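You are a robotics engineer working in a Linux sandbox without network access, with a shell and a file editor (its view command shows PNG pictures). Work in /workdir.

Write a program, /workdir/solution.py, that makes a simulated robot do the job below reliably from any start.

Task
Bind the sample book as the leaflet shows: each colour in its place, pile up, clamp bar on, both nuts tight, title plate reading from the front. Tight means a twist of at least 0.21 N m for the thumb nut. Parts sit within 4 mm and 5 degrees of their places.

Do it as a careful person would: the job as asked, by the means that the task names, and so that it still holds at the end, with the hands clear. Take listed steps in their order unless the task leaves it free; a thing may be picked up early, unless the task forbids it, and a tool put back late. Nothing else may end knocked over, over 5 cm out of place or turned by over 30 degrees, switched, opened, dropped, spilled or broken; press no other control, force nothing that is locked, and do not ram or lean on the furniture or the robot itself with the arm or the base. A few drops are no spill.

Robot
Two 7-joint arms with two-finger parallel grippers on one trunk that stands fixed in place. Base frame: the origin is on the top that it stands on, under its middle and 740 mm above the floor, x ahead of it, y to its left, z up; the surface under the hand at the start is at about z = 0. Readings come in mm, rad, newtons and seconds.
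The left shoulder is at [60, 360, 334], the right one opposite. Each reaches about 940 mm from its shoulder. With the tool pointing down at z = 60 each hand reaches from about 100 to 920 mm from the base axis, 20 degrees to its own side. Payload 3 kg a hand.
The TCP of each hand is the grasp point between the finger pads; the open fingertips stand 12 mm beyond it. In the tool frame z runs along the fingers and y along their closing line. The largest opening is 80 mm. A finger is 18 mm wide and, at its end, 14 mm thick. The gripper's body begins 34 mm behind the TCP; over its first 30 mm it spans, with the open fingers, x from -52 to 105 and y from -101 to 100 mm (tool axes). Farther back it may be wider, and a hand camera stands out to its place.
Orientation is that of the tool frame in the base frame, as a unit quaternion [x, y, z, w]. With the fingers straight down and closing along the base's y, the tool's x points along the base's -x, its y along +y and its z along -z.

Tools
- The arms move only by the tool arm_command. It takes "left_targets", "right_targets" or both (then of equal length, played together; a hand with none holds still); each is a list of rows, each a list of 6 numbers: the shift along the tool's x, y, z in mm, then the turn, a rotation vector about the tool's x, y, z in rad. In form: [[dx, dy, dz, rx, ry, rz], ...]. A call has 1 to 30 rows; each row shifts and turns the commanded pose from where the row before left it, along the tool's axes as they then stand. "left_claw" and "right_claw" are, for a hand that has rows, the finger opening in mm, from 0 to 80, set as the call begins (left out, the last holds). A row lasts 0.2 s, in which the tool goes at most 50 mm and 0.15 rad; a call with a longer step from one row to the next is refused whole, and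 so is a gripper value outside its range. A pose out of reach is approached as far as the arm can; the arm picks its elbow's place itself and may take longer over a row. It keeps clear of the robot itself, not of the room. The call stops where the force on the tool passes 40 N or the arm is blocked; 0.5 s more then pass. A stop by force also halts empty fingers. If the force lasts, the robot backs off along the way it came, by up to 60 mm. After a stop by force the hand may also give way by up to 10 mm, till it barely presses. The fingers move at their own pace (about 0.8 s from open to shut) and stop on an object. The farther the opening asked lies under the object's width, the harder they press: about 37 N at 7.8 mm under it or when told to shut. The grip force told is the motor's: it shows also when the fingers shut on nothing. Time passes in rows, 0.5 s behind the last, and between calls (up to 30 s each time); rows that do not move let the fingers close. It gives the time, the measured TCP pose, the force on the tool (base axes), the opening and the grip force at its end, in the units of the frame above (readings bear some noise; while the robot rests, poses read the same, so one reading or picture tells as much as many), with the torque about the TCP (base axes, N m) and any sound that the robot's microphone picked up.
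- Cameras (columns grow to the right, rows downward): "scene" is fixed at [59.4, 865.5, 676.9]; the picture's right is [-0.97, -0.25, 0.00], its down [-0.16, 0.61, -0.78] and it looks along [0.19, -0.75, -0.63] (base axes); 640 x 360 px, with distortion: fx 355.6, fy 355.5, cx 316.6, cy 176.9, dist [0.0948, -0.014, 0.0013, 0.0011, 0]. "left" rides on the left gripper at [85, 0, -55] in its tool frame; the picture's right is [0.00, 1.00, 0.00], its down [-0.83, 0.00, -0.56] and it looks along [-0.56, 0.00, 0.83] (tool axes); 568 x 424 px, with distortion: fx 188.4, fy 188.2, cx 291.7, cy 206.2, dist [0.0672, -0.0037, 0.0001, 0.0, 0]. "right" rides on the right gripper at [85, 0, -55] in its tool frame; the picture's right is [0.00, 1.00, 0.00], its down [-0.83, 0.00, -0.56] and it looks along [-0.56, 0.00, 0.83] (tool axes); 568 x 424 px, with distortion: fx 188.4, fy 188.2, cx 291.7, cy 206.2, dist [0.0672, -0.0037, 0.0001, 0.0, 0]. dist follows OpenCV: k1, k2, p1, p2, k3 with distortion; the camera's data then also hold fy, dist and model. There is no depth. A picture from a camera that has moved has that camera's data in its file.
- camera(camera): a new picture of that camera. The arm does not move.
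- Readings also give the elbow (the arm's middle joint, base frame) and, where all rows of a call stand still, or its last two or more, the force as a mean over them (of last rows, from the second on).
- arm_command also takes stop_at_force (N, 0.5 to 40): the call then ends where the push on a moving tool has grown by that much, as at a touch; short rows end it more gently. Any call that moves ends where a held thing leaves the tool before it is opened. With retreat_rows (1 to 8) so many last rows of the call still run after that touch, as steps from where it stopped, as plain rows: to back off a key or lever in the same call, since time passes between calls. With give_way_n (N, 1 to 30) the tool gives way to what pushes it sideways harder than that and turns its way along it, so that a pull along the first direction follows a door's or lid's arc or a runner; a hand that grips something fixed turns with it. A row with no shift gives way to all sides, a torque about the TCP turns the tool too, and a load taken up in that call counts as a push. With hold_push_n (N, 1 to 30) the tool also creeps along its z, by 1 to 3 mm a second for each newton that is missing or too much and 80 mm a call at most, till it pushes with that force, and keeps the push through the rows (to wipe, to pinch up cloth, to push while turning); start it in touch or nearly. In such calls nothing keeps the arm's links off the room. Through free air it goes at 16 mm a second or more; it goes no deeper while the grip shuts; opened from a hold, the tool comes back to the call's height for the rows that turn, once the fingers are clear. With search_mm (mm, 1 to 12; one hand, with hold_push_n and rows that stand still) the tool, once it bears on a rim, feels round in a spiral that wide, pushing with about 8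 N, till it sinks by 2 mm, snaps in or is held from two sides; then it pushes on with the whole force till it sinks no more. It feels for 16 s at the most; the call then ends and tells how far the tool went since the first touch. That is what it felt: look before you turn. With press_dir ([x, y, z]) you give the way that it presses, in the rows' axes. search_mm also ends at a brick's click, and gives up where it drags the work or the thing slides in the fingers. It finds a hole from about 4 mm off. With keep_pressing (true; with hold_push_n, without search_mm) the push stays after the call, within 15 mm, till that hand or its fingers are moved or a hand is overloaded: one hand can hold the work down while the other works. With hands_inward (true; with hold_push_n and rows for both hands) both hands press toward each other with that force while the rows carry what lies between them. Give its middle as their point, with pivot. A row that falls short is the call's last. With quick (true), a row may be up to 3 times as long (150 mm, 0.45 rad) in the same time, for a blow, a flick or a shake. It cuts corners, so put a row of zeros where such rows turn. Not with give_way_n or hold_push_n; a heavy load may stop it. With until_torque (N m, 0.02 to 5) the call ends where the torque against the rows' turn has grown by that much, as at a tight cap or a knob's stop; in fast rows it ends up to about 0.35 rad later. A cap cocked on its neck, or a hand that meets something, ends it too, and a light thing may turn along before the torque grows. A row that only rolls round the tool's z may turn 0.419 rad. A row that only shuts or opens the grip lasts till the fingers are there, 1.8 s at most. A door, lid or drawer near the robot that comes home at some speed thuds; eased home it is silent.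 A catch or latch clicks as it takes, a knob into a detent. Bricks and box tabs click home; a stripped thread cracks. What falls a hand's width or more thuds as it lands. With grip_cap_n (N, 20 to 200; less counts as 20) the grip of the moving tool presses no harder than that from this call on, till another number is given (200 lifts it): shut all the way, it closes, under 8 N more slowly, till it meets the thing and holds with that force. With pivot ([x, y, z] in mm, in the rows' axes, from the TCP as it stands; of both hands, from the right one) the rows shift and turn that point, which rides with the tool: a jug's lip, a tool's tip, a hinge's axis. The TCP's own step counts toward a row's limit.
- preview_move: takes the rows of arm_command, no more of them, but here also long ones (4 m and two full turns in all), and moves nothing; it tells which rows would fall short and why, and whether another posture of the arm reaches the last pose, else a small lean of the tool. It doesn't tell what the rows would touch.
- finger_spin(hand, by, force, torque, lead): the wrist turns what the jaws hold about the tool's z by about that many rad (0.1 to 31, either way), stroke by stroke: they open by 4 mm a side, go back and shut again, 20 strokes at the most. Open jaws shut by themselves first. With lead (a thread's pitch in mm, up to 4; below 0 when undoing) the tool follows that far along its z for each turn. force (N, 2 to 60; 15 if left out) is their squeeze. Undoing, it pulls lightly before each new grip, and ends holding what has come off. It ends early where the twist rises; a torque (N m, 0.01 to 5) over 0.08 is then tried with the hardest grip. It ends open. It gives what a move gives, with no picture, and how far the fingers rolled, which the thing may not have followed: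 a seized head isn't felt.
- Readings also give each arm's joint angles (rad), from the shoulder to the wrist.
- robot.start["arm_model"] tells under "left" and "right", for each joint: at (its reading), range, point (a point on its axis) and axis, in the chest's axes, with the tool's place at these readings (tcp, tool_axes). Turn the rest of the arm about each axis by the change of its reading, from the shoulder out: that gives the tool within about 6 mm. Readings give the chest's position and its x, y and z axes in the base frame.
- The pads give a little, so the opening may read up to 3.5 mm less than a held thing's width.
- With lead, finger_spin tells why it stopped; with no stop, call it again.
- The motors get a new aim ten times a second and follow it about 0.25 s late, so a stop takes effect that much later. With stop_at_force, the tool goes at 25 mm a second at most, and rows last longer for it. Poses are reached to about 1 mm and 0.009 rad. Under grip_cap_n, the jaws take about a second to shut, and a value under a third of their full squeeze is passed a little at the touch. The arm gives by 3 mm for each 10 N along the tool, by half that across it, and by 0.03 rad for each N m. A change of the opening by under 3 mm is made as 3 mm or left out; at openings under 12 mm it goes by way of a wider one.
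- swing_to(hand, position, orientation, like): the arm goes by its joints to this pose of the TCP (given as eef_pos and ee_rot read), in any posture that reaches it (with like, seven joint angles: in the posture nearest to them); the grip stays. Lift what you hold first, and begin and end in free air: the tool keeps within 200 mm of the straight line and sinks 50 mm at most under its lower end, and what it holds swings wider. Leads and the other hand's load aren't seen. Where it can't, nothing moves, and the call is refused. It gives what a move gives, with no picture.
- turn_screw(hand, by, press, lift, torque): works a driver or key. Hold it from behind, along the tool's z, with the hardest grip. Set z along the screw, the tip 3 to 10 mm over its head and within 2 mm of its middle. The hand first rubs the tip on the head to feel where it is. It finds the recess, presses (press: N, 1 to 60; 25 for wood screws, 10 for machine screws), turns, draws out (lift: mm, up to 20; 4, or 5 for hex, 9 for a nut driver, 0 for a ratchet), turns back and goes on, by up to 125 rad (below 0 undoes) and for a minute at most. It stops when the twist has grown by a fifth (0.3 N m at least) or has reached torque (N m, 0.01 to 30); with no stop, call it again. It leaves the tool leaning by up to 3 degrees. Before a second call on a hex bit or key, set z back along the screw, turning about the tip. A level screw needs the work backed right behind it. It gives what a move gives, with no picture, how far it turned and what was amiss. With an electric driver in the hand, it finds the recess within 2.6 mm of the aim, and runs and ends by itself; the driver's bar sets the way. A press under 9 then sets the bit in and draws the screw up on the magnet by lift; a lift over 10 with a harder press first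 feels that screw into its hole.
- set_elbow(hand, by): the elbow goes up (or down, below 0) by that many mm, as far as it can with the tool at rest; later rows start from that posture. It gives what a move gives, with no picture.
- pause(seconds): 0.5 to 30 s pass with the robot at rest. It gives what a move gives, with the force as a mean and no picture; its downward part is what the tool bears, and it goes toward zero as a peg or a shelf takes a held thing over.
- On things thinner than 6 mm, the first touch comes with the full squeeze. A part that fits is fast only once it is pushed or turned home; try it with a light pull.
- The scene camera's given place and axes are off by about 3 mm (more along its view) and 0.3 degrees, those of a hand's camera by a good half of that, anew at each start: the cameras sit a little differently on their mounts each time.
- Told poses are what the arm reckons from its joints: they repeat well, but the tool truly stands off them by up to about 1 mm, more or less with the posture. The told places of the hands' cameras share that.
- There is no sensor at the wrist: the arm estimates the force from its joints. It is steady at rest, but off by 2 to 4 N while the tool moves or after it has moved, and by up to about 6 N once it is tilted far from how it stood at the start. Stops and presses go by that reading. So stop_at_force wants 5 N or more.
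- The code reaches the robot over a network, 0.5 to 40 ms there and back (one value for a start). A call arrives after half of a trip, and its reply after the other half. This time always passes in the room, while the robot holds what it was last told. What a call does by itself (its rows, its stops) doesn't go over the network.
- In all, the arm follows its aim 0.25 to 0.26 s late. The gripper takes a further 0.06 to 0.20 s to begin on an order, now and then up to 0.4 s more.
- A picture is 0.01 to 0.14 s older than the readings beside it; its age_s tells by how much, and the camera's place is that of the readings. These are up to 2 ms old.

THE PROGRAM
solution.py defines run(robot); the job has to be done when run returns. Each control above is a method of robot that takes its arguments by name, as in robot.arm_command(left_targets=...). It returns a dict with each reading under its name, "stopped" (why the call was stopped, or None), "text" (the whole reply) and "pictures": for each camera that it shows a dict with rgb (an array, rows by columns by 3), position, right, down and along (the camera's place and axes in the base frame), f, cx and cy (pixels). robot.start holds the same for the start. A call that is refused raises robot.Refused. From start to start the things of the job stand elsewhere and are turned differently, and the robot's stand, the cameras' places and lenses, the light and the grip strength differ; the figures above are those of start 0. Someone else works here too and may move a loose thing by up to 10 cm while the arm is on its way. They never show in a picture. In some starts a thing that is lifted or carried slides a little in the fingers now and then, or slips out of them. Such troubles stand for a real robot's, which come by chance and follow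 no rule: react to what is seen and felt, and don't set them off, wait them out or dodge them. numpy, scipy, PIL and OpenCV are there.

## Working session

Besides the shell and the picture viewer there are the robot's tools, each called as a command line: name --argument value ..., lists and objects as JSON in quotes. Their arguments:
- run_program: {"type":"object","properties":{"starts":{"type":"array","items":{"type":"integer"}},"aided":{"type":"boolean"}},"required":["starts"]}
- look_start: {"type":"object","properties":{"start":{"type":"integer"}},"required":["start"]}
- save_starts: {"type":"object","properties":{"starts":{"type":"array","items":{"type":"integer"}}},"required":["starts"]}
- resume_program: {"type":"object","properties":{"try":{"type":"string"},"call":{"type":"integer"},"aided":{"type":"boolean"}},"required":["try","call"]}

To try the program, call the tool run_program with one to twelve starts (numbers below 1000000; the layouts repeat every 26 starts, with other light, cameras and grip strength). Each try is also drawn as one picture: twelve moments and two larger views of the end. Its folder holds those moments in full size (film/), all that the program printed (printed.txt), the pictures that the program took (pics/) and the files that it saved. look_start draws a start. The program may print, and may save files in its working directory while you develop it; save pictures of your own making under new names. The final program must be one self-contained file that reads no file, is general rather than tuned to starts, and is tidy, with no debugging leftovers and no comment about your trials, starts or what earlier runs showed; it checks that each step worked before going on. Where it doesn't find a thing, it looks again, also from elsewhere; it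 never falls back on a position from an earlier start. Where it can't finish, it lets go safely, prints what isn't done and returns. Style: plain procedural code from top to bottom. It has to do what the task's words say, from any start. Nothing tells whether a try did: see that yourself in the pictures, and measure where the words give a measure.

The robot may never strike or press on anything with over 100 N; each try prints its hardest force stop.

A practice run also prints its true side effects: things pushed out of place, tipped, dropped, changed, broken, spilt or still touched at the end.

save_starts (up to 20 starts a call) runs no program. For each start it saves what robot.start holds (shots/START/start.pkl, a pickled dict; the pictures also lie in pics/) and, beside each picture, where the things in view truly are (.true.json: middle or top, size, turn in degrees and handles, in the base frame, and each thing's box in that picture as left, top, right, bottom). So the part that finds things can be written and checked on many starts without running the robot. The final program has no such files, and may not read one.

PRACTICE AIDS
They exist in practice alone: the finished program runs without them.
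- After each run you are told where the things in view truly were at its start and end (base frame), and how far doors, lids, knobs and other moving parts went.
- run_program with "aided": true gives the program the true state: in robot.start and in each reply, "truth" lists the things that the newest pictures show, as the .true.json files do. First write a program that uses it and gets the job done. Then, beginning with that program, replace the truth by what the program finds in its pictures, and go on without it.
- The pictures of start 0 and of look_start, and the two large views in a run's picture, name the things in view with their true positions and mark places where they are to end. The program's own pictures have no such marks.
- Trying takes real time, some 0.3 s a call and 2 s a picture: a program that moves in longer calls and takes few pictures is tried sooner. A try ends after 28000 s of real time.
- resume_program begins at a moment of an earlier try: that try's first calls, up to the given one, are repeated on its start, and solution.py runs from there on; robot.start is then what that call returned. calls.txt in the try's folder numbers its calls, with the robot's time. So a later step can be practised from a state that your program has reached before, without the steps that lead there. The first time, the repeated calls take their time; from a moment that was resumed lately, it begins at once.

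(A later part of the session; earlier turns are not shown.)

```bash
cd /workdir; cat dev/p2.py
```

```text
# ---------------------------------------------------------------- room to move

# The hand without its fingers: body, side box, camera, wrist. Each is x0, x1, y0, y1, z0, z1 in the tool frame.
HAND_BOXES = [(-30, 30, -101, 101, -115, -34), (-52, -30, -20, 20, -90, -50), (30, 112, -20, 20, -100, -50),
              (-65, 65, -65, 65, -260, -115)]
PATIENCE = 700          # seconds that one part may take
BACK_OFF = 70           # a grip begins and ends this far back along the fingers


def place_of(job, name):
    return job["board"] @ frame(*PARTS[name]["place"])


def top_points(part, pose):
    """Points on a part's top, as rows of x, y, z and a radius of nought."""
    length, width, height = part["size"]
    if part["kind"] == "nut":
        points = np.vstack([ring(14, 12), ring(7, 6)]) + [0, 0, height]
    else:
        points = lattice(np.linspace(-length / 2, length / 2, length // 9 + 1),
                         np.linspace(-width / 2, width / 2, width // 9 + 1), (height,))
    return np.column_stack([moved(pose, points), np.zeros(len(points))])


def obstacles(job, without=None):
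    """Everything that a hand must keep off, as balls: rows of x, y, z and radius."""
    def balls(points, radius):
        return np.column_stack([points, np.full(len(points), radius)])

    heights = np.arange(0, 420, 15)
    found = [balls(lattice((60,), (-360, 360), heights), 101), balls(lattice((0,), (0,), heights), 33)]
    if job["board"] is not None:
        posts = [(POST_X, y, z) for y, tip in POSTS for z in np.arange(tip - 3, 10, -6)]
        found += [top_points(BOARD, job["board"]), balls(moved(job["board"], posts), 3)]
    if job["leaflet"] is not None:
        face = np.array([LEAFLET_UP * up + [0, y, 0] for up in np.arange(0, 298, 16.5) for y in range(-210, 211, 15)])
        stand = [(x, y, z) for x, y, z in lattice(range(0, 194, 16), (-210, 210), range(0, 266, 16)) if x > z * 0.51]
        found.append(balls(moved(job["leaflet"], np.vstack([face, stand])), 4))
    found += [top_points(PARTS[name], pose) for name, pose in {**job["loose"], **job["placed"]}.items() if name != without]
    return np.vstack(found)


def distance_to_boxes(pose, boxes, balls):
    boxes, local = np.array(boxes, float), (balls[:, :3] - pose[:3, 3]) @ pose[:3, :3]
    out = np.maximum(boxes[:, None, ::2] - local, local - boxes[:, None, 1::2])
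    return (np.linalg.norm(np.maximum(out, 0), axis=2) + np.minimum(out.max(2), 0) - balls[:, 3]).min(initial=99)


def wrist_of(hand, tool):
    """Where the wrist is with the elbow up."""
    along = tool[:3, 2]
    flange = tool[:3, 3] - 207 * along
    outward = flange - SHOULDER[hand]
    outward -= (outward @ along) * along
    return flange - 88 * outward / np.linalg.norm(outward)


def to_polar(hand, tool):
    """A tool pose about its own shoulder: radius, bearing, height, turn of the wrist, lean."""
    x, y = tool[:2, 3] - SHOULDER[hand][:2]
    bearing = np.degrees(np.arctan2(y, x))
    turn = wrap(yaw_of(tool) - bearing, -180 - 45 * SIDE[hand])
    return np.array([np.hypot(x, y), bearing, tool[2, 3], turn, np.degrees(np.arctan2(tool[2, 0], -tool[2, 2]))])


def from_polar(hand, polar):
    radius, bearing, height, turn, lean = polar
    x, y, _ = SHOULDER[hand] + moved(frame(yaw=bearing), [radius, 0, 0])
    return tool_pose((x, y, height), bearing + turn, lean)


def in_reach(hand, tool, slack=0):
    stretch = np.linalg.norm(wrist_of(hand, tool) - SHOULDER[hand])
    turn = to_polar(hand, tool)[3] * SIDE[hand]
    return 213 - slack < stretch < 700 + slack and -195 - slack < turn < 105 + slack


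def clearance(job, hand, tool, gap, balls, load=None):
    """The least room between the hand, its forearm or its load and the things around.
    load is a part and its pose in the tool frame."""
    boxes = HAND_BOXES + [(*box[:5], min(box[5], 8.5)) for box in finger_boxes(gap)]     # the tips may come near a surface
    near = balls[np.linalg.norm(balls[:, :3] - moved(tool, [0, 0, -100]), axis=1) < 200 + balls[:, 3]]
    corners = moved(tool, np.vstack([box_corners(box) for box in HAND_BOXES]))
    room = min(distance_to_boxes(tool, boxes, near), corners[:, 2].min())
    if load is not None:
        slim = np.column_stack([near[:, :3], near[:, 3].clip(0, 70)])
        room = min(room, distance_to_boxes(tool @ load[1], [part_box(load[0])], slim))
        corners = np.vstack([corners, moved(tool @ load[1], box_corners(part_box(load[0])))])
    if job["table"] is not None:
        low = corners[corners[:, 2] < 280]
        room = min(room, job["table"][0] + 405 - corners[:, 0].max(), 690 - np.abs(low[:, 1] - job["table"][1]).max(initial=0))
    wrist = wrist_of(hand, tool)
    half = np.linalg.norm(wrist - SHOULDER[hand]) / 2
    elbow = (wrist + SHOULDER[hand]) / 2 + [0, 0, np.sqrt(max(355 ** 2 - half ** 2, 0))]
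    tall = balls[(balls[:, 2] > 100) & (balls[:, 3] < 10), :3]
    for share in (0, 0.2, 0.4):
        room = min(room, np.linalg.norm(tall - wrist - share * (elbow - wrist), axis=1).min(initial=999) - 75)
    return room


# ---------------------------------------------------------------- moving

def tool_now(job, hand):
    pose = frame(*job["reading"][hand + "_eef_pos"])
    pose[:3, :3] = Rotation.from_quat(job["reading"][hand + "_ee_rot"]).as_matrix()
    return pose


def gap_now(job, hand):
    return job["reading"][hand + "_finger_gap"]


def rows_through(poses, pace, turn=0.14):
    rows = []
    for start, end in zip(poses, poses[1:]):
        shift = start[:3, :3].T @ (end[:3, 3] - start[:3, 3])
        spin = Rotation.from_matrix(start[:3, :3].T @ end[:3, :3]).as_rotvec()
        count = int(np.ceil(max(1, np.linalg.norm(shift) / pace, np.linalg.norm(spin) / turn)))
        for k in range(count):
            step = Rotation.from_rotvec(-spin * k / count).apply(shift / count)
            rows.append([float(value) for value in (*step, *spin / count)])
    return rows


def command(job, hand, rows, **options):
    """Play rows; False if the arm was stopped on the way."""
    for first in range(0, len(rows), 30):
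        try:
            job["reading"] = job["robot"].arm_command(**{hand + "_targets": rows[first:first + 30]}, **options)
        except job["robot"].Refused:
            return False
        if job["reading"]["stopped"]:
            return False
    return True


def move(job, hand, poses, pace=45.0, **options):
    """Go through the poses in straight lines, pace mm in each row."""
    return command(job, hand, rows_through([tool_now(job, hand), *poses], pace), **options)


def shift(job, hand, by, pace=20.0, **options):
    return move(job, hand, [frame(*by) @ tool_now(job, hand)], pace, **options)


def settle(job, hand, goal):
    """Go to a nearby pose and take out what the arm falls short by."""
    for _ in range(4):
        if not move(job, hand, [goal], 15):
            return False
        left = inverse(goal) @ tool_now(job, hand)
        if np.linalg.norm(moved(left, ring(40, 4))[:, :2] - ring(40, 4)[:, :2], axis=1).max() < 0.55:
            break
    return True


def set_fingers(job, hand, gap):
    command(job, hand, [[0.0] * 6], **{hand + "_claw": float(np.clip(gap, 0, 80))})


def arm_can(job, hand, poses):
    """Whether the arm itself can go through these poses from where it is."""
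    rows = rows_through([tool_now(job, hand), *poses], 4000, 7)
    try:
        return "every row is in reach" in job["robot"].preview_move(**{hand + "_targets": rows})["text"]
    except job["robot"].Refused:
        return False


def sweep(hand, corners):
    """Poses a row apart along a chain of polar poses."""
    poses = []
    for start, end in zip(corners, corners[1:]):
        step = end - start
        length = np.linalg.norm([step[0], step[2], np.radians(step[1]) * max(start[0], end[0])])
        count = int(np.ceil(max(length / 40, np.hypot(step[1] + step[3], step[4]) / 7.5)))
        poses += [from_polar(hand, start + step * k / count) for k in range(1, count + 1)]
    return poses


def travel(job, hand, goal, load=None, then=(), without=None):
    """Take the hand to a pose in free air by the lowest clear way, if it can go on from there through then.
    False if there is no such way or the arm was stopped."""
    now, balls, gap = tool_now(job, hand), obstacles(job, without), gap_now(job, hand)
    ends = [to_polar(hand, now), to_polar(hand, goal)]
    room = min(12, clearance(job, hand, now, gap, balls, load) - 1, clearance(job, hand, goal, gap, balls, load) - 1)
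    for floor, inner, outer in ((0, 0, 999), (125, 0, 999), (125, 380, 999), (125, 380, 420), (200, 380, 420),
                                (330, 330, 999), (330, 380, 420)):
        vias = [np.array([np.clip(end[0], inner, outer), end[1], max(end[2], floor), *end[3:]]) for end in ends]
        poses = sweep(hand, [ends[0], *vias, ends[1]]) + [goal]
        if (all(in_reach(hand, pose, 8) for pose in poses[2:])
                and all(clearance(job, hand, pose, gap, balls, load) >= room for pose in poses)
                and arm_can(job, hand, poses[::-(len(poses) // 24 + 1)][::-1] + list(then))):
            return move(job, hand, poses)
    return False


def park(job, hand):
    """Put an empty hand out of the way, high up at its own side."""
    goal = from_polar(hand, (400, 62 * SIDE[hand], 340, 0, 0))
    if np.linalg.norm(tool_now(job, hand)[:3, 3] - goal[:3, 3]) < 15 or travel(job, hand, goal):
        return True
    return move(job, hand, [tool_now(job, hand) @ frame(z=-60)], 20) and travel(job, hand, goal)


def other(hand):
    return "left" if hand == "right" else "right"


# ---------------------------------------------------------------- looking

SURVEY = ((400, 60, 340, 0, 35), (420, 22, 340, 0, 30), (500, 8, 350, 0, 8), (420, -22, 340, 0, 30), (420, -62, 340, 0, 30))
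SECOND_SURVEY = ((380, 35, 330, -70, 25), (560, 25, 330, -90, 25), (520, -5, 330, -150, 30), (380, -5, 330, -70, 25),
                 (400, -45, 330, -120, 25), (480, -50, 330, 20, 10))
SURE = {"swatch": 1.05, "bar": 1.35, "nut": 1.35, "plate": 1.15, "board": 1.2}     # least trust for a finding to count


def look(job, hand):
    picture = job["robot"].camera(camera=hand)["pictures"][hand]
    return make_view(picture, tool_now(job, hand), gap_now(job, hand), job["mount"][hand])


def tour(job, stops):
    """Pictures from a row of high poses, by one hand after the other: a list of (hand, view)."""
    views = []
    for hand, side in SIDE.items():
        park(job, other(hand))
        for stop in stops:
            if travel(job, hand, from_polar(hand, np.array(stop) * [1, side, 1, side, 1])):
                views.append((hand, look(job, hand)))
    return views


def on_table(view, pose):
    """A pose that is near the table, moved along the line of sight to lie flat on it."""
    eye = view["pose"][:3, 3]
    x, y, _ = eye + (pose[:3, 3] - eye) * eye[2] / (eye[2] - pose[2, 3])
    return frame(x, y, 0, yaw_of(pose))


def spot(job, hand, view, names, centre=None):
    """What one view shows of the named parts that lie flat on the table: a list of (trust, name, pose)."""
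    view = hide(view, leaflet_corners(job["leaflet"]))
    for name, pose in job["placed"].items():
        view = hide(view, moved(pose, box_corners(part_box(PARTS[name]))), 1)
    ground = ground_map(view, view["pose"][:3, 3] if centre is None else centre, job["tint"][hand])
    found = []
    for name in names:
        part = PARTS[name]
        for score, pose in search(ground, part, 4 if part["kind"] == "nut" else 1):
            if score > 0.5 and (np.abs(pose[:2, 3] - job["table"]) < (400, 600)).all():
                pose, agreed = fit(view, part, pose, (5, 5, 2, 0.5, 0.5, 5))
                beside_board = (np.abs(moved(inverse(job["board"]), pose[:3, 3])) * 2 > BOARD["size"])[:2].any()
                if score * (1 + agreed) > SURE[part["kind"]] and abs(pose[2, 3]) < 4.5 and beside_board:
                    found.append((score * (1 + agreed), name, on_table(view, pose)))
    return found


def spot_askew(job, hand, view, name, centre):
    """As spot, for one part that may have fallen onto other things."""
    part, found = PARTS[name], []
    view = hide(view, leaflet_corners(job["leaflet"]))
    for twin, pose in {**job["loose"], **job["placed"]}.items():
        if twin != name and PARTS[twin]["kind"] == part["kind"] == "nut":
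            view = hide(view, moved(pose, box_corners(part_box(part))), 1)
    for score, pose in search_askew(ground_map(view, centre, job["tint"][hand]), part):
        if score > 0.35 and (np.abs(pose[:2, 3] - job["table"]) < (400, 600)).all():
            pose, agreed = fit(view, part, pose, (10, 10, 12, 6, 6, 6), (8, 5, 3, 1.5, 1.5))
            if agreed > 0.55 and pose[2, 3] > -4 and tilt_of(pose) < 50:
                if part["kind"] == "nut":
                    pose = frame(*moved(pose, [0, 0, 10]) - [0, 0, 10])
                level = pose[2, 3] < 3 and tilt_of(pose) < 4
                found.append((0.5 * score + 1.2 * agreed, name, on_table(view, pose) if level else pose))
    return found


def record(job, findings):
    """Enter the most trusted finding of each part; the two nuts are alike, so each keeps to its nearest."""
    done = set()
    for _, name, pose in sorted(findings, key=lambda finding: -finding[0]):
        if PARTS[name]["kind"] == "nut":
            nuts = [nut for nut in PARTS if PARTS[nut]["kind"] == "nut" and nut not in job["placed"]]
            name = min(nuts, key=lambda nut: np.linalg.norm((job["loose"][nut] - pose)[:2, 3]) if nut in job["loose"] else 25)
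        if name not in done:
            done.add(name)
            job["loose"][name] = pose
    return done


def wanted(job):
    return [name for name in PARTS if name not in job["placed"]]


def survey(job, views):
    job["loose"] = {}
    record(job, [finding for hand, view in views for finding in spot(job, hand, view, wanted(job))])


def find_board(job, hand, view):
    """The board's pose in one view with the trust in it."""
    score, pose = search(ground_map(view, view["pose"][:2, 3], job["tint"][hand]), BOARD)[0]
    pose, agreed = fit(view, BOARD, pose, (8, 8, 2, 0.3, 0.3, 5))
    return score * (1 + agreed), pose


def get_bearings(job):
    """Raise the hands, find the board and the leaflet, calibrate both cameras and find the parts."""
    for hand in SIDE:
        x, _, z = tool_now(job, hand)[:3, 3]
        shift(job, hand, (0, 0, max(380 - z, 0)), 40)
        shift(job, hand, (min(520 - x, 0), 0, 0), 40)
        set_fingers(job, hand, 80)
    for hand in ("left", "right", "left"):
        park(job, hand)
    views = []
    for stops in (SURVEY, SECOND_SURVEY):
        views += tour(job, stops)
        job["tint"] = {hand: table_tint([view for seer, view in views if seer == hand]) for hand in SIDE}
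        trust, board = max((find_board(job, hand, view) for hand, view in views), key=lambda finding: finding[0])
        job["leaflet"] = find_leaflet([view for _, view in views], board)
        if trust > SURE["board"] and job["leaflet"] is not None:
< truncated lines 324-490 >
...@ frame(z=-BACK_OFF))):
                return pose
    return None


# ---------------------------------------------------------------- taking and laying down

def holds(job, hand, name):
    return abs(gap_now(job, hand) - PARTS[name]["size"][1] + 0.5) < 3.5


def reach_for(job, name, hemmed_in):
    """Bring a hand to where a grip of the part begins. Grips that can go straight to the seat come first,
    then any grip, then a shove. Returns that plan, or None."""
    pose = job["loose"][name]
    direct = (plan for plan in grips(job, name, pose) if seat_for(job, name, *plan[:2]) is not None)
    choices = [direct, grips(job, name, pose), shoves(job, name, pose)]
    for plans in choices[::-1] if hemmed_in else choices:
        for hand, grip, gap, stroke in itertools.islice(plans, 25):
            park(job, other(hand))
            onward = [pose @ grip] + ([] if stroke is None else [pose @ frame(*stroke) @ grip])
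            if travel(job, hand, pose @ grip @ frame(z=-BACK_OFF), then=onward):
                return hand, grip, gap, stroke
    return None


def turned_like(name, pose, planned):
    """The pose of a nut or the bar, which are the same when turned, nearest to the planned one."""
    turn = wrap(yaw_of(planned) - yaw_of(pose))
    return pose @ frame(yaw={"nut": turn, "bar": 180 * round(turn / 180)}.get(PARTS[name]["kind"], 0))


def take(job, name):
    """Pick a loose part up. Returns the hand and its grip, or None if that failed."""
    part, misses_in_a_row = PARTS[name], 0
    while job["reading"]["clock"] < job["deadline"]:
        planned = job["loose"][name]
        plan = reach_for(job, name, misses_in_a_row >= 2)
        if plan is None:
            look_for(job, name)
            return None
        hand, grip, gap, stroke = plan
        if not see(job, hand, name, planned[:2, 3]):
            if not look_for(job, name):
                return None
            if np.linalg.norm((job["loose"][name] - planned)[:3, 3]) > 5 or not travel(job, hand, planned @ grip @ frame(z=-BACK_OFF)):
                continue
        job["loose"][name] = pose = turned_like(name, job["loose"][name], planned)
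        change = inverse(planned) @ pose
        if (np.linalg.norm(change[:3, 3]) > 8 or abs(yaw_of(change)) > 6 or tilt_of(change) > 8
                or clearance(job, hand, pose @ grip, gap, obstacles(job, name)) < 0.5):
            continue
        set_fingers(job, hand, gap)
        arrived = (move(job, hand, [pose @ grip @ frame(z=-BACK_OFF), pose @ grip @ frame(z=-28)], 20, stop_at_force=12)
                   and settle(job, hand, pose @ grip @ frame(z=-22))
                   and move(job, hand, [pose @ grip], 4, stop_at_force=7))
        if arrived and stroke is None:
            set_fingers(job, hand, 0)
            if holds(job, hand, name):
                return lift(job, hand, name, pose)
        elif arrived:
            move(job, hand, [pose @ frame(*stroke) @ grip], 5, stop_at_force=12)
            shift(job, hand, -5 * pose[:3, :3] @ stroke / np.linalg.norm(stroke), 5)
        let_go(job, hand, gap)
        misses_in_a_row = misses_in_a_row + 1 if stroke is None else 0
        if not see(job, hand, name, pose[:2, 3]) and not look_for(job, name):
            return None
    return None


def lift(job, hand, name, pose):
    """Lift a gripped part from its pose, straight up if it lies on other things.
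    Returns the hand and its grip, or None if the part fell."""
    tool = tool_now(job, hand)
    move(job, hand, [frame(z=4) @ tool, frame(z=85) @ tool if pose[2, 3] > 5 else tool @ frame(z=-BACK_OFF)], 15)
    if holds(job, hand, name):
        return hand, inverse(pose) @ tool
    look_below(job, hand, name)
    return None


def look_below(job, hand, name):
    """Open a hand that has lost its part, and look for that below it."""
    job["loose"][name] = frame(*tool_now(job, hand)[:2, 3])
    let_go(job, hand, 80)
    look_for(job, name)


def let_go(job, hand, gap):
    """Open the fingers to the gap, draw back along them, and open wide."""
    set_fingers(job, hand, gap)
    move(job, hand, [tool_now(job, hand) @ frame(z=-BACK_OFF)], 15)
    set_fingers(job, hand, 80)


def lay_down(job, hand, name, grip):
    """Lay a held part on the bare table, or back where it came from."""
    for pose in (free_spot(job, name, hand, grip), job["loose"].get(name)):
        if pose is not None and travel(job, hand, pose @ grip @ frame(z=-BACK_OFF), (PARTS[name], inverse(grip)), [pose @ grip], name):
            job["loose"][name] = pose
            move(job, hand, [frame(z=20) @ pose @ grip], 15)
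            move(job, hand, [frame(z=-2) @ pose @ grip], 3, stop_at_force=6)
            break
    let_go(job, hand, PARTS[name]["size"][1] + 14)


# ---------------------------------------------------------------- setting parts in their places

def fit_board(job, hand, view):
    """Bring the board's pose up to date from a view over it."""
    for name, pose in job["placed"].items():
        view = hide(view, moved(pose, box_corners(part_box(PARTS[name]))), 2)
    level = frame(*job["board"][:2, 3], 0, yaw_of(job["board"]))
    board, agreed = fit(view, BOARD, level, (5, 5, 1.5, 0.12, 0.12, 3))
    if agreed < 0.6:
        board, agreed = fit(view, BOARD, find_board(job, hand, view)[1], (5, 5, 1.5, 0.12, 0.12, 3))
    if agreed < 0.5:
        return False
    job["board"] = board
    job["placed"] = {name: place_of(job, name) for name in job["placed"]}
    return True


def fit_held(view, name, grip):
    """The pose of a held part, which may have slid or tipped in the fingers; None if it cannot be made out."""
    part, best = PARTS[name], (None, 0.5)
    spread = (1.5, 1.5, 3, 1, 1, 1) if part["kind"] == "nut" else (4, 1.5, 3, 0.5, 4, 1.5)
    slips = lattice((0, 4, -4), (0, 4, 8), (0, 6, -6, 13, -13, 22, -22))
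    for slide, sag, tip in slips[np.argsort(np.abs(slips) @ [1.5, 1, 1])]:
        guess = frame(z=-sag) @ view["tool"] @ nudge([slide, 0, 0, 0, tip, 0]) @ inverse(grip)
        pose, agreed = fit_closely(view, part, guess, spread)
        slid = np.linalg.norm(moved(pose, grip[:3, 3]) - view["tool"][:3, 3])
        best = max(best, (pose, agreed - 0.015 * slid), key=lambda entry: entry[1])
        if best[1] > 0.8:
            break
    return best[0]


def line_up(job, hand, name, grip):
    """Carry a part over the board and measure both in one picture. Returns the true grip and the seat, or None."""
    part = PARTS[name]
    seat = seat_for(job, name, hand, grip)
    if seat is None or not travel(job, hand, viewing_pose(job, seat @ grip, seat), (part, inverse(grip)), without=name):
        return None
    view = look(job, hand)
    pose = fit_held(view, name, grip) if holds(job, hand, name) else None
    if pose is None or not fit_board(job, hand, hide(view, moved(pose, box_corners(part_box(part))), 4)):
        return None
    if part["kind"] == "nut":
        pose = view["tool"] @ frame(*moved(inverse(view["tool"]), pose[:3, 3])) @ nudge([0, 0, 0, 0, 180, 0])
    grip = inverse(pose) @ view["tool"]
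    seat = seat_for(job, name, hand, grip)
    return None if seat is None else (grip, seat)


def sink(job, hand, goal, depth, pace, force):
    """Go down to so many mm above a pose, or till something is in the way. Returns the height left."""
    move(job, hand, [frame(z=depth) @ goal], pace, stop_at_force=force)
    return (tool_now(job, hand) - goal)[2, 3]


TRIES = np.vstack([np.zeros((1, 3)), ring(1.4, 6)[[0, 3, 1, 4, 2, 5]], ring(2.7, 12)[[0, 6, 1, 7, 11, 5, 2, 8, 10, 4, 3, 9]]])


def feel_in(job, hand, name, goal, top, through):
    """Dip a held part toward the goal at one spot after another, from above the height top,
    till it gets below the height through. Returns the goal as it was found, or None."""
    for x, y, _ in TRIES:
        aim = frame(x, y) @ goal
        if not settle(job, hand, frame(z=top + 5) @ aim) or not holds(job, hand, name):
            return None
        height = sink(job, hand, aim, through - 4, 2, 6)
        if height < through:
            return aim
        shift(job, hand, (0, 0, top + 5 - height), 5)
    return None


def thread_on(job, hand, name, grip, seat):
    """Lower a swatch or the bar over its posts. False if its holes did not find them."""
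    tips = [job["board"][2, 3] + tip - seat[2, 3] for tip in sorted({tip for _, tip in POSTS})]
    aim = feel_in(job, hand, name, seat @ grip, tips[1], tips[0] - 4)
    if aim is None:
        return False
    if any(sink(job, hand, aim, -2, 4, force) < 3 for force in (7, 12, 16)):
        return True
    move(job, hand, [frame(z=tips[1] + 5) @ aim], 5)
    return False


def set_on_post(job, hand, name, grip, seat):
    """Set a nut over the tip of its post, down to where the thread begins."""
    tip = job["board"][2, 3] + POST_TOP - seat[2, 3]
    return feel_in(job, hand, name, seat @ grip, tip, tip - 4) is not None


def set_in_pocket(job, hand, name, grip, seat):
    """Feel how high the plate stands on the pocket's rim, then find where it sinks in."""
    beside = frame(4) @ seat @ grip
    if not (move(job, hand, [frame(z=25) @ beside], 20) and settle(job, hand, frame(z=12) @ beside)):
        return False
    rim = sink(job, hand, beside, -1, 2, 6)
    shift(job, hand, (0, 0, 5), 5)
    if feel_in(job, hand, name, seat @ grip, rim, rim - 3) is not None:
        return True
    shift(job, hand, (0, 0, 70))
    return False


def put_in(job, hand, name, grip):
    """Set a held part in its place. Returns its pose there, still in the fingers; or None, with the hand empty."""
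    part = PARTS[name]
    lower = {"nut": set_on_post, "plate": set_in_pocket}.get(part["kind"], thread_on)
    for _ in range(3):
        lined = line_up(job, hand, name, grip)
        if lined is None:
            break
        grip, seat = lined
        if move(job, hand, [frame(z=92 - seat[2, 3]) @ seat @ grip], 25) and lower(job, hand, name, grip, seat):
            return tool_now(job, hand) @ inverse(grip)
        if not holds(job, hand, name):
            break
    if holds(job, hand, name):
        lay_down(job, hand, name, grip)
    else:
        look_below(job, hand, name)
    return None


def twist_now(job, hand):
    return job["reading"][hand + "_ft_torque"][2]


def tighten(job, hand, name, pose):
    """Run a nut down its thread, stroke by stroke, till it takes the twist. The hand bears down as it turns,
    so that the board stays put. False if the twist never came or the nut was not there."""
    radius, bearing = to_polar(hand, pose)[:2]
    start = from_polar(hand, (radius, bearing, place_of(job, name)[2, 3] + 20, 90, 0))
    press, ease, idle, turned = [[0, 0, 2, 0, 0, 0]] * 2, [[0, 0, -4, 0, 0, 0]], job["idle"][hand], 0
    while turned < 10 * 360:
        set_fingers(job, hand, 40)
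        command(job, hand, [[0, 0, 0, 0, 0, np.radians(to_polar(hand, tool_now(job, hand))[3] - 90) / 12]] * 12)
        settle(job, hand, start)
        set_fingers(job, hand, 0)
        if not holds(job, hand, name):
            return False
        idle.append(twist_now(job, hand))
        if not command(job, hand, press + [[0, 0, 0, 0, 0, 0.2]] * 13 + ease, until_torque=0.25):
            command(job, hand, press)
            twists = []
            while len(twists) < 3 or len(twists) < 8 and 0.13 < np.mean(twists[-3:]) < 0.38:
                command(job, hand, [[0, 0, 0, 0, 0, 0.03]] * 3)
                twists.append(twist_now(job, hand) - np.median(idle))
            command(job, hand, ease)
            if np.mean(twists[-4:]) >= TIGHT:
                return True
        turned += max(90 - to_polar(hand, tool_now(job, hand))[3], 60)
    return False


def tighten_again(job, hand, name):
    """Try a nut once more after the other one has been drawn down."""
    radius, bearing = to_polar(hand, place_of(job, name))[:2]
    if not travel(job, hand, from_polar(hand, (radius, bearing, place_of(job, name)[2, 3] + 60, 90, 0))):
        return False
    set_fingers(job, hand, 44)
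    tight = shift(job, hand, (0, 0, -38), 5, stop_at_force=7) and tighten(job, hand, name, place_of(job, name))
    let_go(job, hand, 40)
    return tight


def in_place(job, name, pose):
    off = inverse(place_of(job, name)) @ turned_like(name, pose, place_of(job, name))
    return np.linalg.norm(off[:3, 3]) < (3 if PARTS[name]["kind"] == "plate" else 4.5) and tilt_of(off) < 3.5 and abs(yaw_of(off)) < 4


def sits(job, hand, name):
    """Look from above the board, if need be from several sides, whether a part lies in its place."""
    for yaw in (0, -70 * SIDE[hand], 40 * SIDE[hand]):
        if travel(job, hand, tool_pose((*job["board"][:2, 3], 165), yaw)):
            view = look(job, hand)
            if fit_board(job, hand, view):
                pose, agreed = fit_closely(view, PARTS[name], place_of(job, name), (3, 3, 1, 1, 1, 2))
                if agreed > 0.55 and in_place(job, name, pose):
                    return True
    return False


def fit_part(job, name):
    """Take one part, set it in its place and see that it is there. Returns the hand that did it, or None."""
    part, hand = PARTS[name], "left"
    job["deadline"] = job["reading"]["clock"] + PATIENCE
    while job["reading"]["clock"] < job["deadline"] and (name in job["loose"] or look_for(job, name)):
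        if not in_place(job, name, job["loose"][name]):
            taken = take(job, name)
            pose = None if taken is None else put_in(job, taken[0], name, taken[1])
            if pose is None:
                continue
            hand = taken[0]
            job["loose"][name] = place_of(job, name)
            tight = part["kind"] == "nut" and tighten(job, hand, name, pose)
            let_go(job, hand, part["size"][1] + 9)
            if not sits(job, hand, name) and not tight:
                if look_for(job, name):
                    continue
                job["faults"].append(name + " went in by touch, but is not seen in its place")
        job["loose"].pop(name, None)
        job["placed"][name] = place_of(job, name)
        return hand
    return None


def run(robot):
    job = dict(robot=robot, reading=robot.start, mount={hand: np.eye(4) for hand in SIDE}, tint={}, idle={hand: [] for hand in SIDE},
               board=None, leaflet=None, table=None, loose={}, placed={}, faults=[], deadline=0)
    if not get_bearings(job):
        print("Not done: the board or the leaflet was not found, so nothing is bound.")
        return
    for name in PARTS:
        hand = fit_part(job, name)
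        if hand is None:
            break
        if name == "second nut":
            job["faults"] += [nut + " did not come tight" for nut in ("first nut", name) if not tighten_again(job, hand, nut)]
    for hand in SIDE:
        park(job, hand)
    faults = job["faults"] + [name + " is not in" for name in wanted(job)]
    print("Not done: " + "; ".join(faults) + "." if faults else "The sample book is bound.")
```

```bash
cd /workdir; sed -n 318,495p dev/p2.py
```

```text
    for stops in (SURVEY, SECOND_SURVEY):
        views += tour(job, stops)
        job["tint"] = {hand: table_tint([view for seer, view in views if seer == hand]) for hand in SIDE}
        trust, board = max((find_board(job, hand, view) for hand, view in views), key=lambda finding: finding[0])
        job["leaflet"] = find_leaflet([view for _, view in views], board)
        if trust > SURE["board"] and job["leaflet"] is not None:
            break
    else:
        return False
    job["board"], job["table"] = board, board[:2, 3].copy()
    for hand in ("right", "left"):
        park(job, other(hand))
        above, turned = to_polar(hand, tool_pose((*job["table"], 190), 0)), []
        for turn in (60, -30, -120):
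            if travel(job, hand, from_polar(hand, (*above[:3], turn * SIDE[hand], 0))):
                turned.append(look(job, hand))
        if len(turned) < 2:
            return False
        job["mount"][hand], job["board"] = calibrate(turned, job["board"])
    survey(job, [(hand, dict(view, pose=view["told"] @ job["mount"][hand])) for hand, view in views])
    return True


def see(job, hand, name, centre):
    """Take a picture and enter what it shows. False if the named part is not among that."""
    view = look(job, hand)
    findings = spot(job, hand, view, wanted(job), centre)
    if name not in record(job, [finding for finding in findings if finding[0] > 1.55]):
        if name not in record(job, findings + spot_askew(job, hand, view, name, centre)):
            return False
    if PARTS[name]["kind"] == "plate":
        both_ways = [by_title(view, job["loose"][name] @ frame(yaw=turn)) for turn in (0, 180)]
        job["loose"][name] = max(both_ways, key=lambda pose: lettering(view, pose))
    return True


def look_for(job, name):
    """Look for a part that is not where it was: from above its last place, over the board, then all over the table."""
    for last in (job["loose"].pop(name, job["board"]), job["board"]):
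        hand = "left" if last[1, 3] > 0 else "right"
        park(job, other(hand))
        radius, bearing = to_polar(hand, last)[:2]
        for turn, height in ((0, 190), (-90, 190), (70, 200), (-160, 290)):
            polar = (np.clip(radius, 360, 520), bearing, height + max(360 - radius, 0) / 3, turn * SIDE[hand], 15)
            if travel(job, hand, from_polar(hand, polar)) and see(job, hand, name, last[:2, 3]):
                return True
    views = []
    for stops in (SURVEY, SECOND_SURVEY):
        views += tour(job, stops)
        survey(job, views)
        if name in job["loose"]:
            return True
    return False


# ---------------------------------------------------------------- choosing a grip

def grip_pose(part, along, turn, lean):
    """The tool's pose in a part's frame, with the fingertips just above its underside."""
    tips = {"plate": 5.0, "nut": 3.0}.get(part["kind"], 2.0)
    return tool_pose((along, 0, tips + 12 * np.cos(np.radians(lean)) + 9 * abs(np.sin(np.radians(lean)))), turn, lean)


def seat_for(job, name, hand, grip):
    """The pose in which this hand, with this grip, can set the part in its place; None if it cannot."""
    part, balls = PARTS[name], obstacles(job, name)
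    if part["kind"] == "nut":
        upright = tilt_of(grip) > 176
        return place_of(job, name) @ frame(yaw=-yaw_of(grip)) if upright else None
    for turn in (0, 180) if part["kind"] == "bar" else (0,):
        seat = place_of(job, name) @ frame(yaw=turn)
        poses = [frame(z=2) @ seat @ grip, frame(z=95 - seat[2, 3]) @ seat @ grip, viewing_pose(job, seat @ grip, seat)]
        if all(in_reach(hand, pose, -5) and clearance(job, hand, pose, part["size"][1] + 8, balls) > 0.3 for pose in poses):
            return seat
    return None


def viewing_pose(job, tool, seat):
    """The tool, turned as it will be at the seat, over the board where its camera sees all four edges."""
    pose = frame(z=98 - seat[2, 3]) @ tool
    camera = moved(pose, [85, 0, -55])
    ahead = pose[:3, :3] @ [-0.56, 0, 0.83]
    aim = camera + ahead * (camera[2] - BOARD_TOP) / -ahead[2]
    return frame(*(job["board"][:2, 3] - aim[:2])) @ pose


def strain(hand, tool):
    """A small cost for a far reach or a much turned wrist."""
    radius, _, _, turn, _ = to_polar(hand, tool)
    return max(radius - 450, 0) / 250 + abs(turn) / 250


def grips(job, name, pose):
    """Ways to take a part that lies at pose, the best first: (hand, grip, finger gap, None)."""
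    part, balls = PARTS[name], obstacles(job, name)
    length, width, _ = part["size"]
    nut = part["kind"] == "nut"
    options = []
    for hand, turn, lean, share in itertools.product(SIDE, range(0, 360, 15) if nut else (0, 180), (0, 8, 15, -8, -15, -22, 23, 30, 40),
                                                     (0,) if nut else np.linspace(-1, 1, 9)):
        grip = grip_pose(part, share * (length / 2 - 11), turn, lean)
        if in_reach(hand, pose @ grip) and in_reach(hand, pose @ grip @ frame(z=-BACK_OFF)):
            options.append((abs(lean) / 8 + 3 * abs(share) + strain(hand, pose @ grip), hand, grip))
    for spare, room in ((20, 5), (12, 3), (7, 1.2)):
        for cost, hand, grip in sorted(options, key=lambda option: option[0]):
            if (cost < 2 or spare < 20) and all(
                    clearance(job, hand, pose @ grip @ frame(z=-back), width + spare, balls) > room for back in (0, 25, BACK_OFF)):
                yield hand, grip, width + spare, None


def shoved(part, pose, contact, way, distance):
    """The poses, 5 mm apart, through which a part slides when a fingertip pushes its contact point along the way."""
    drag = (0.4 * np.hypot(*part["size"][:2])) ** 2
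    arm, way, poses = np.array([-contact[1], contact[0]]), pose[:2, :2] @ way[:2], []
    for _ in range(distance // 5):
        slide = np.linalg.solve(np.eye(2) + np.outer(arm, arm) / drag, 5 * way @ pose[:2, :2])
        pose = pose @ frame(*slide, 0, np.degrees(arm @ slide / drag))
        poses.append(pose)
    return poses


def fingertip_poses(job, name, pose, contact, inward):
    """How shut fingers can stand beside a point of a part's side: (hand, tool in the part's frame), the best first."""
    options, balls = [], obstacles(job)
    for hand, turn, lean in itertools.product(SIDE, range(0, 360, 30), (0, 15, 30, 40, -12, -22)):
        ahead, aside = np.abs(inward @ frame(yaw=turn)[:3, :2])
        tip = contact - inward * (ahead * (9 + abs(lean) / 5) + 14.5 * aside + 6) + [0, 0, 3 + abs(lean) / 7]
        touch = tool_pose(tip, turn, lean) @ frame(z=-12)
        if all(in_reach(hand, tool) and clearance(job, hand, tool, 0, balls) > 3
               for tool in (pose @ touch @ frame(z=-back) for back in (0, 25, BACK_OFF))):
            options.append((abs(lean) / 15 + (turn % 90 > 0) + strain(hand, pose @ touch), hand, touch))
    return [option[1:] for option in sorted(options, key=lambda option: option[0])]


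def shoves(job, name, pose):
    """Ways to push a part out of a tight spot, the most helpful first: (hand, tool in the part's frame, 0, stroke)."""
    part, balls = PARTS[name], obstacles(job, name)
    slim = np.column_stack([balls[:, :3], balls[:, 3].clip(0, 85)])
    tall = slim[slim[:, 2] > 30]
    half, box = np.array(part["size"]) / 2, [(*part_box(part)[:4], 3, 40)]
    room, options = min(distance_to_boxes(pose, box, slim) - 1, 3), []
    for axis, sign, share in itertools.product((0, 1), (1, -1), (0, 1, -1)):
        inward = np.eye(3)[axis] * sign
        contact = np.eye(3)[1 - axis] * share * (half[1 - axis] - 12) - inward * half[axis]
        stances = [] if share and half[1 - axis] < 20 else fingertip_poses(job, name, pose, contact, inward)
        for slant, distance in itertools.product((0, 28, -28), (25, 50, 80)):
            stroke = moved(frame(yaw=slant), inward) * (distance + 6)
            path = shoved(part, pose, contact, stroke / (distance + 6), distance)
            able = [(hand, touch, 0, stroke) for hand, touch in stances if all(
                in_reach(hand, tool) and clearance(job, hand, tool, 0, balls) > 3 for tool in
                (pose @ frame(*stroke * far) @ touch @ frame(z=-back) for far in (1, 0.5) for back in (0, BACK_OFF)))]
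            if (able and all(distance_to_boxes(each, box, slim) > room for each in path)
                    and (np.abs(path[-1][:2, 3] - job["table"]) < (340, 540)).all()):
                freedom = sum(gap - part["size"][1] > 8 for _, _, gap, _ in itertools.islice(grips(job, name, path[-1]), 20))
                space = (np.linalg.norm(tall[:, :2] - path[-1][:2, 3], axis=1) - tall[:, 3]).min()
                options.append((distance / 20 + abs(slant) / 14 - freedom - min(space, 150) / 6, able[:3]))
    for _, able in sorted(options, key=lambda option: option[0]):
        yield from able


def free_spot(job, name, hand, grip):
    """A pose on the bare table where this hand can lay the part down and then take it well; None if there is none."""
    part, balls = PARTS[name], obstacles(job, name)
    here = tool_now(job, hand) @ inverse(grip)
    spots = [moved(frame(*SHOULDER[hand][:2], 0, bearing), [radius, 0, 0])
             for radius in range(330, 600, 35) for bearing in range(-75, 76, 6)]
    level = grip_pose(part, 0, yaw_of(grip), 0)
    for x, y, _ in sorted(spots, key=lambda point: np.linalg.norm(point[:2] - here[:2, 3])):
        for turn in (0, 45, -45, 90, -90, 180) if abs(y - job["table"][1]) < 500 else ():
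            pose = frame(x, y, 0, yaw_of(here) + turn)
            if distance_to_boxes(pose, [(*part_box(part)[:5], 90)], balls) > 28 and all(
                    in_reach(hand, tool, -10) and clearance(job, hand, tool, 80, balls) > 6
                    for each in (grip, level) for tool in (pose @ each, pose @ each @ frame(z=-BACK_OFF))):
                return pose
    return None


# ---------------------------------------------------------------- taking and laying down
```

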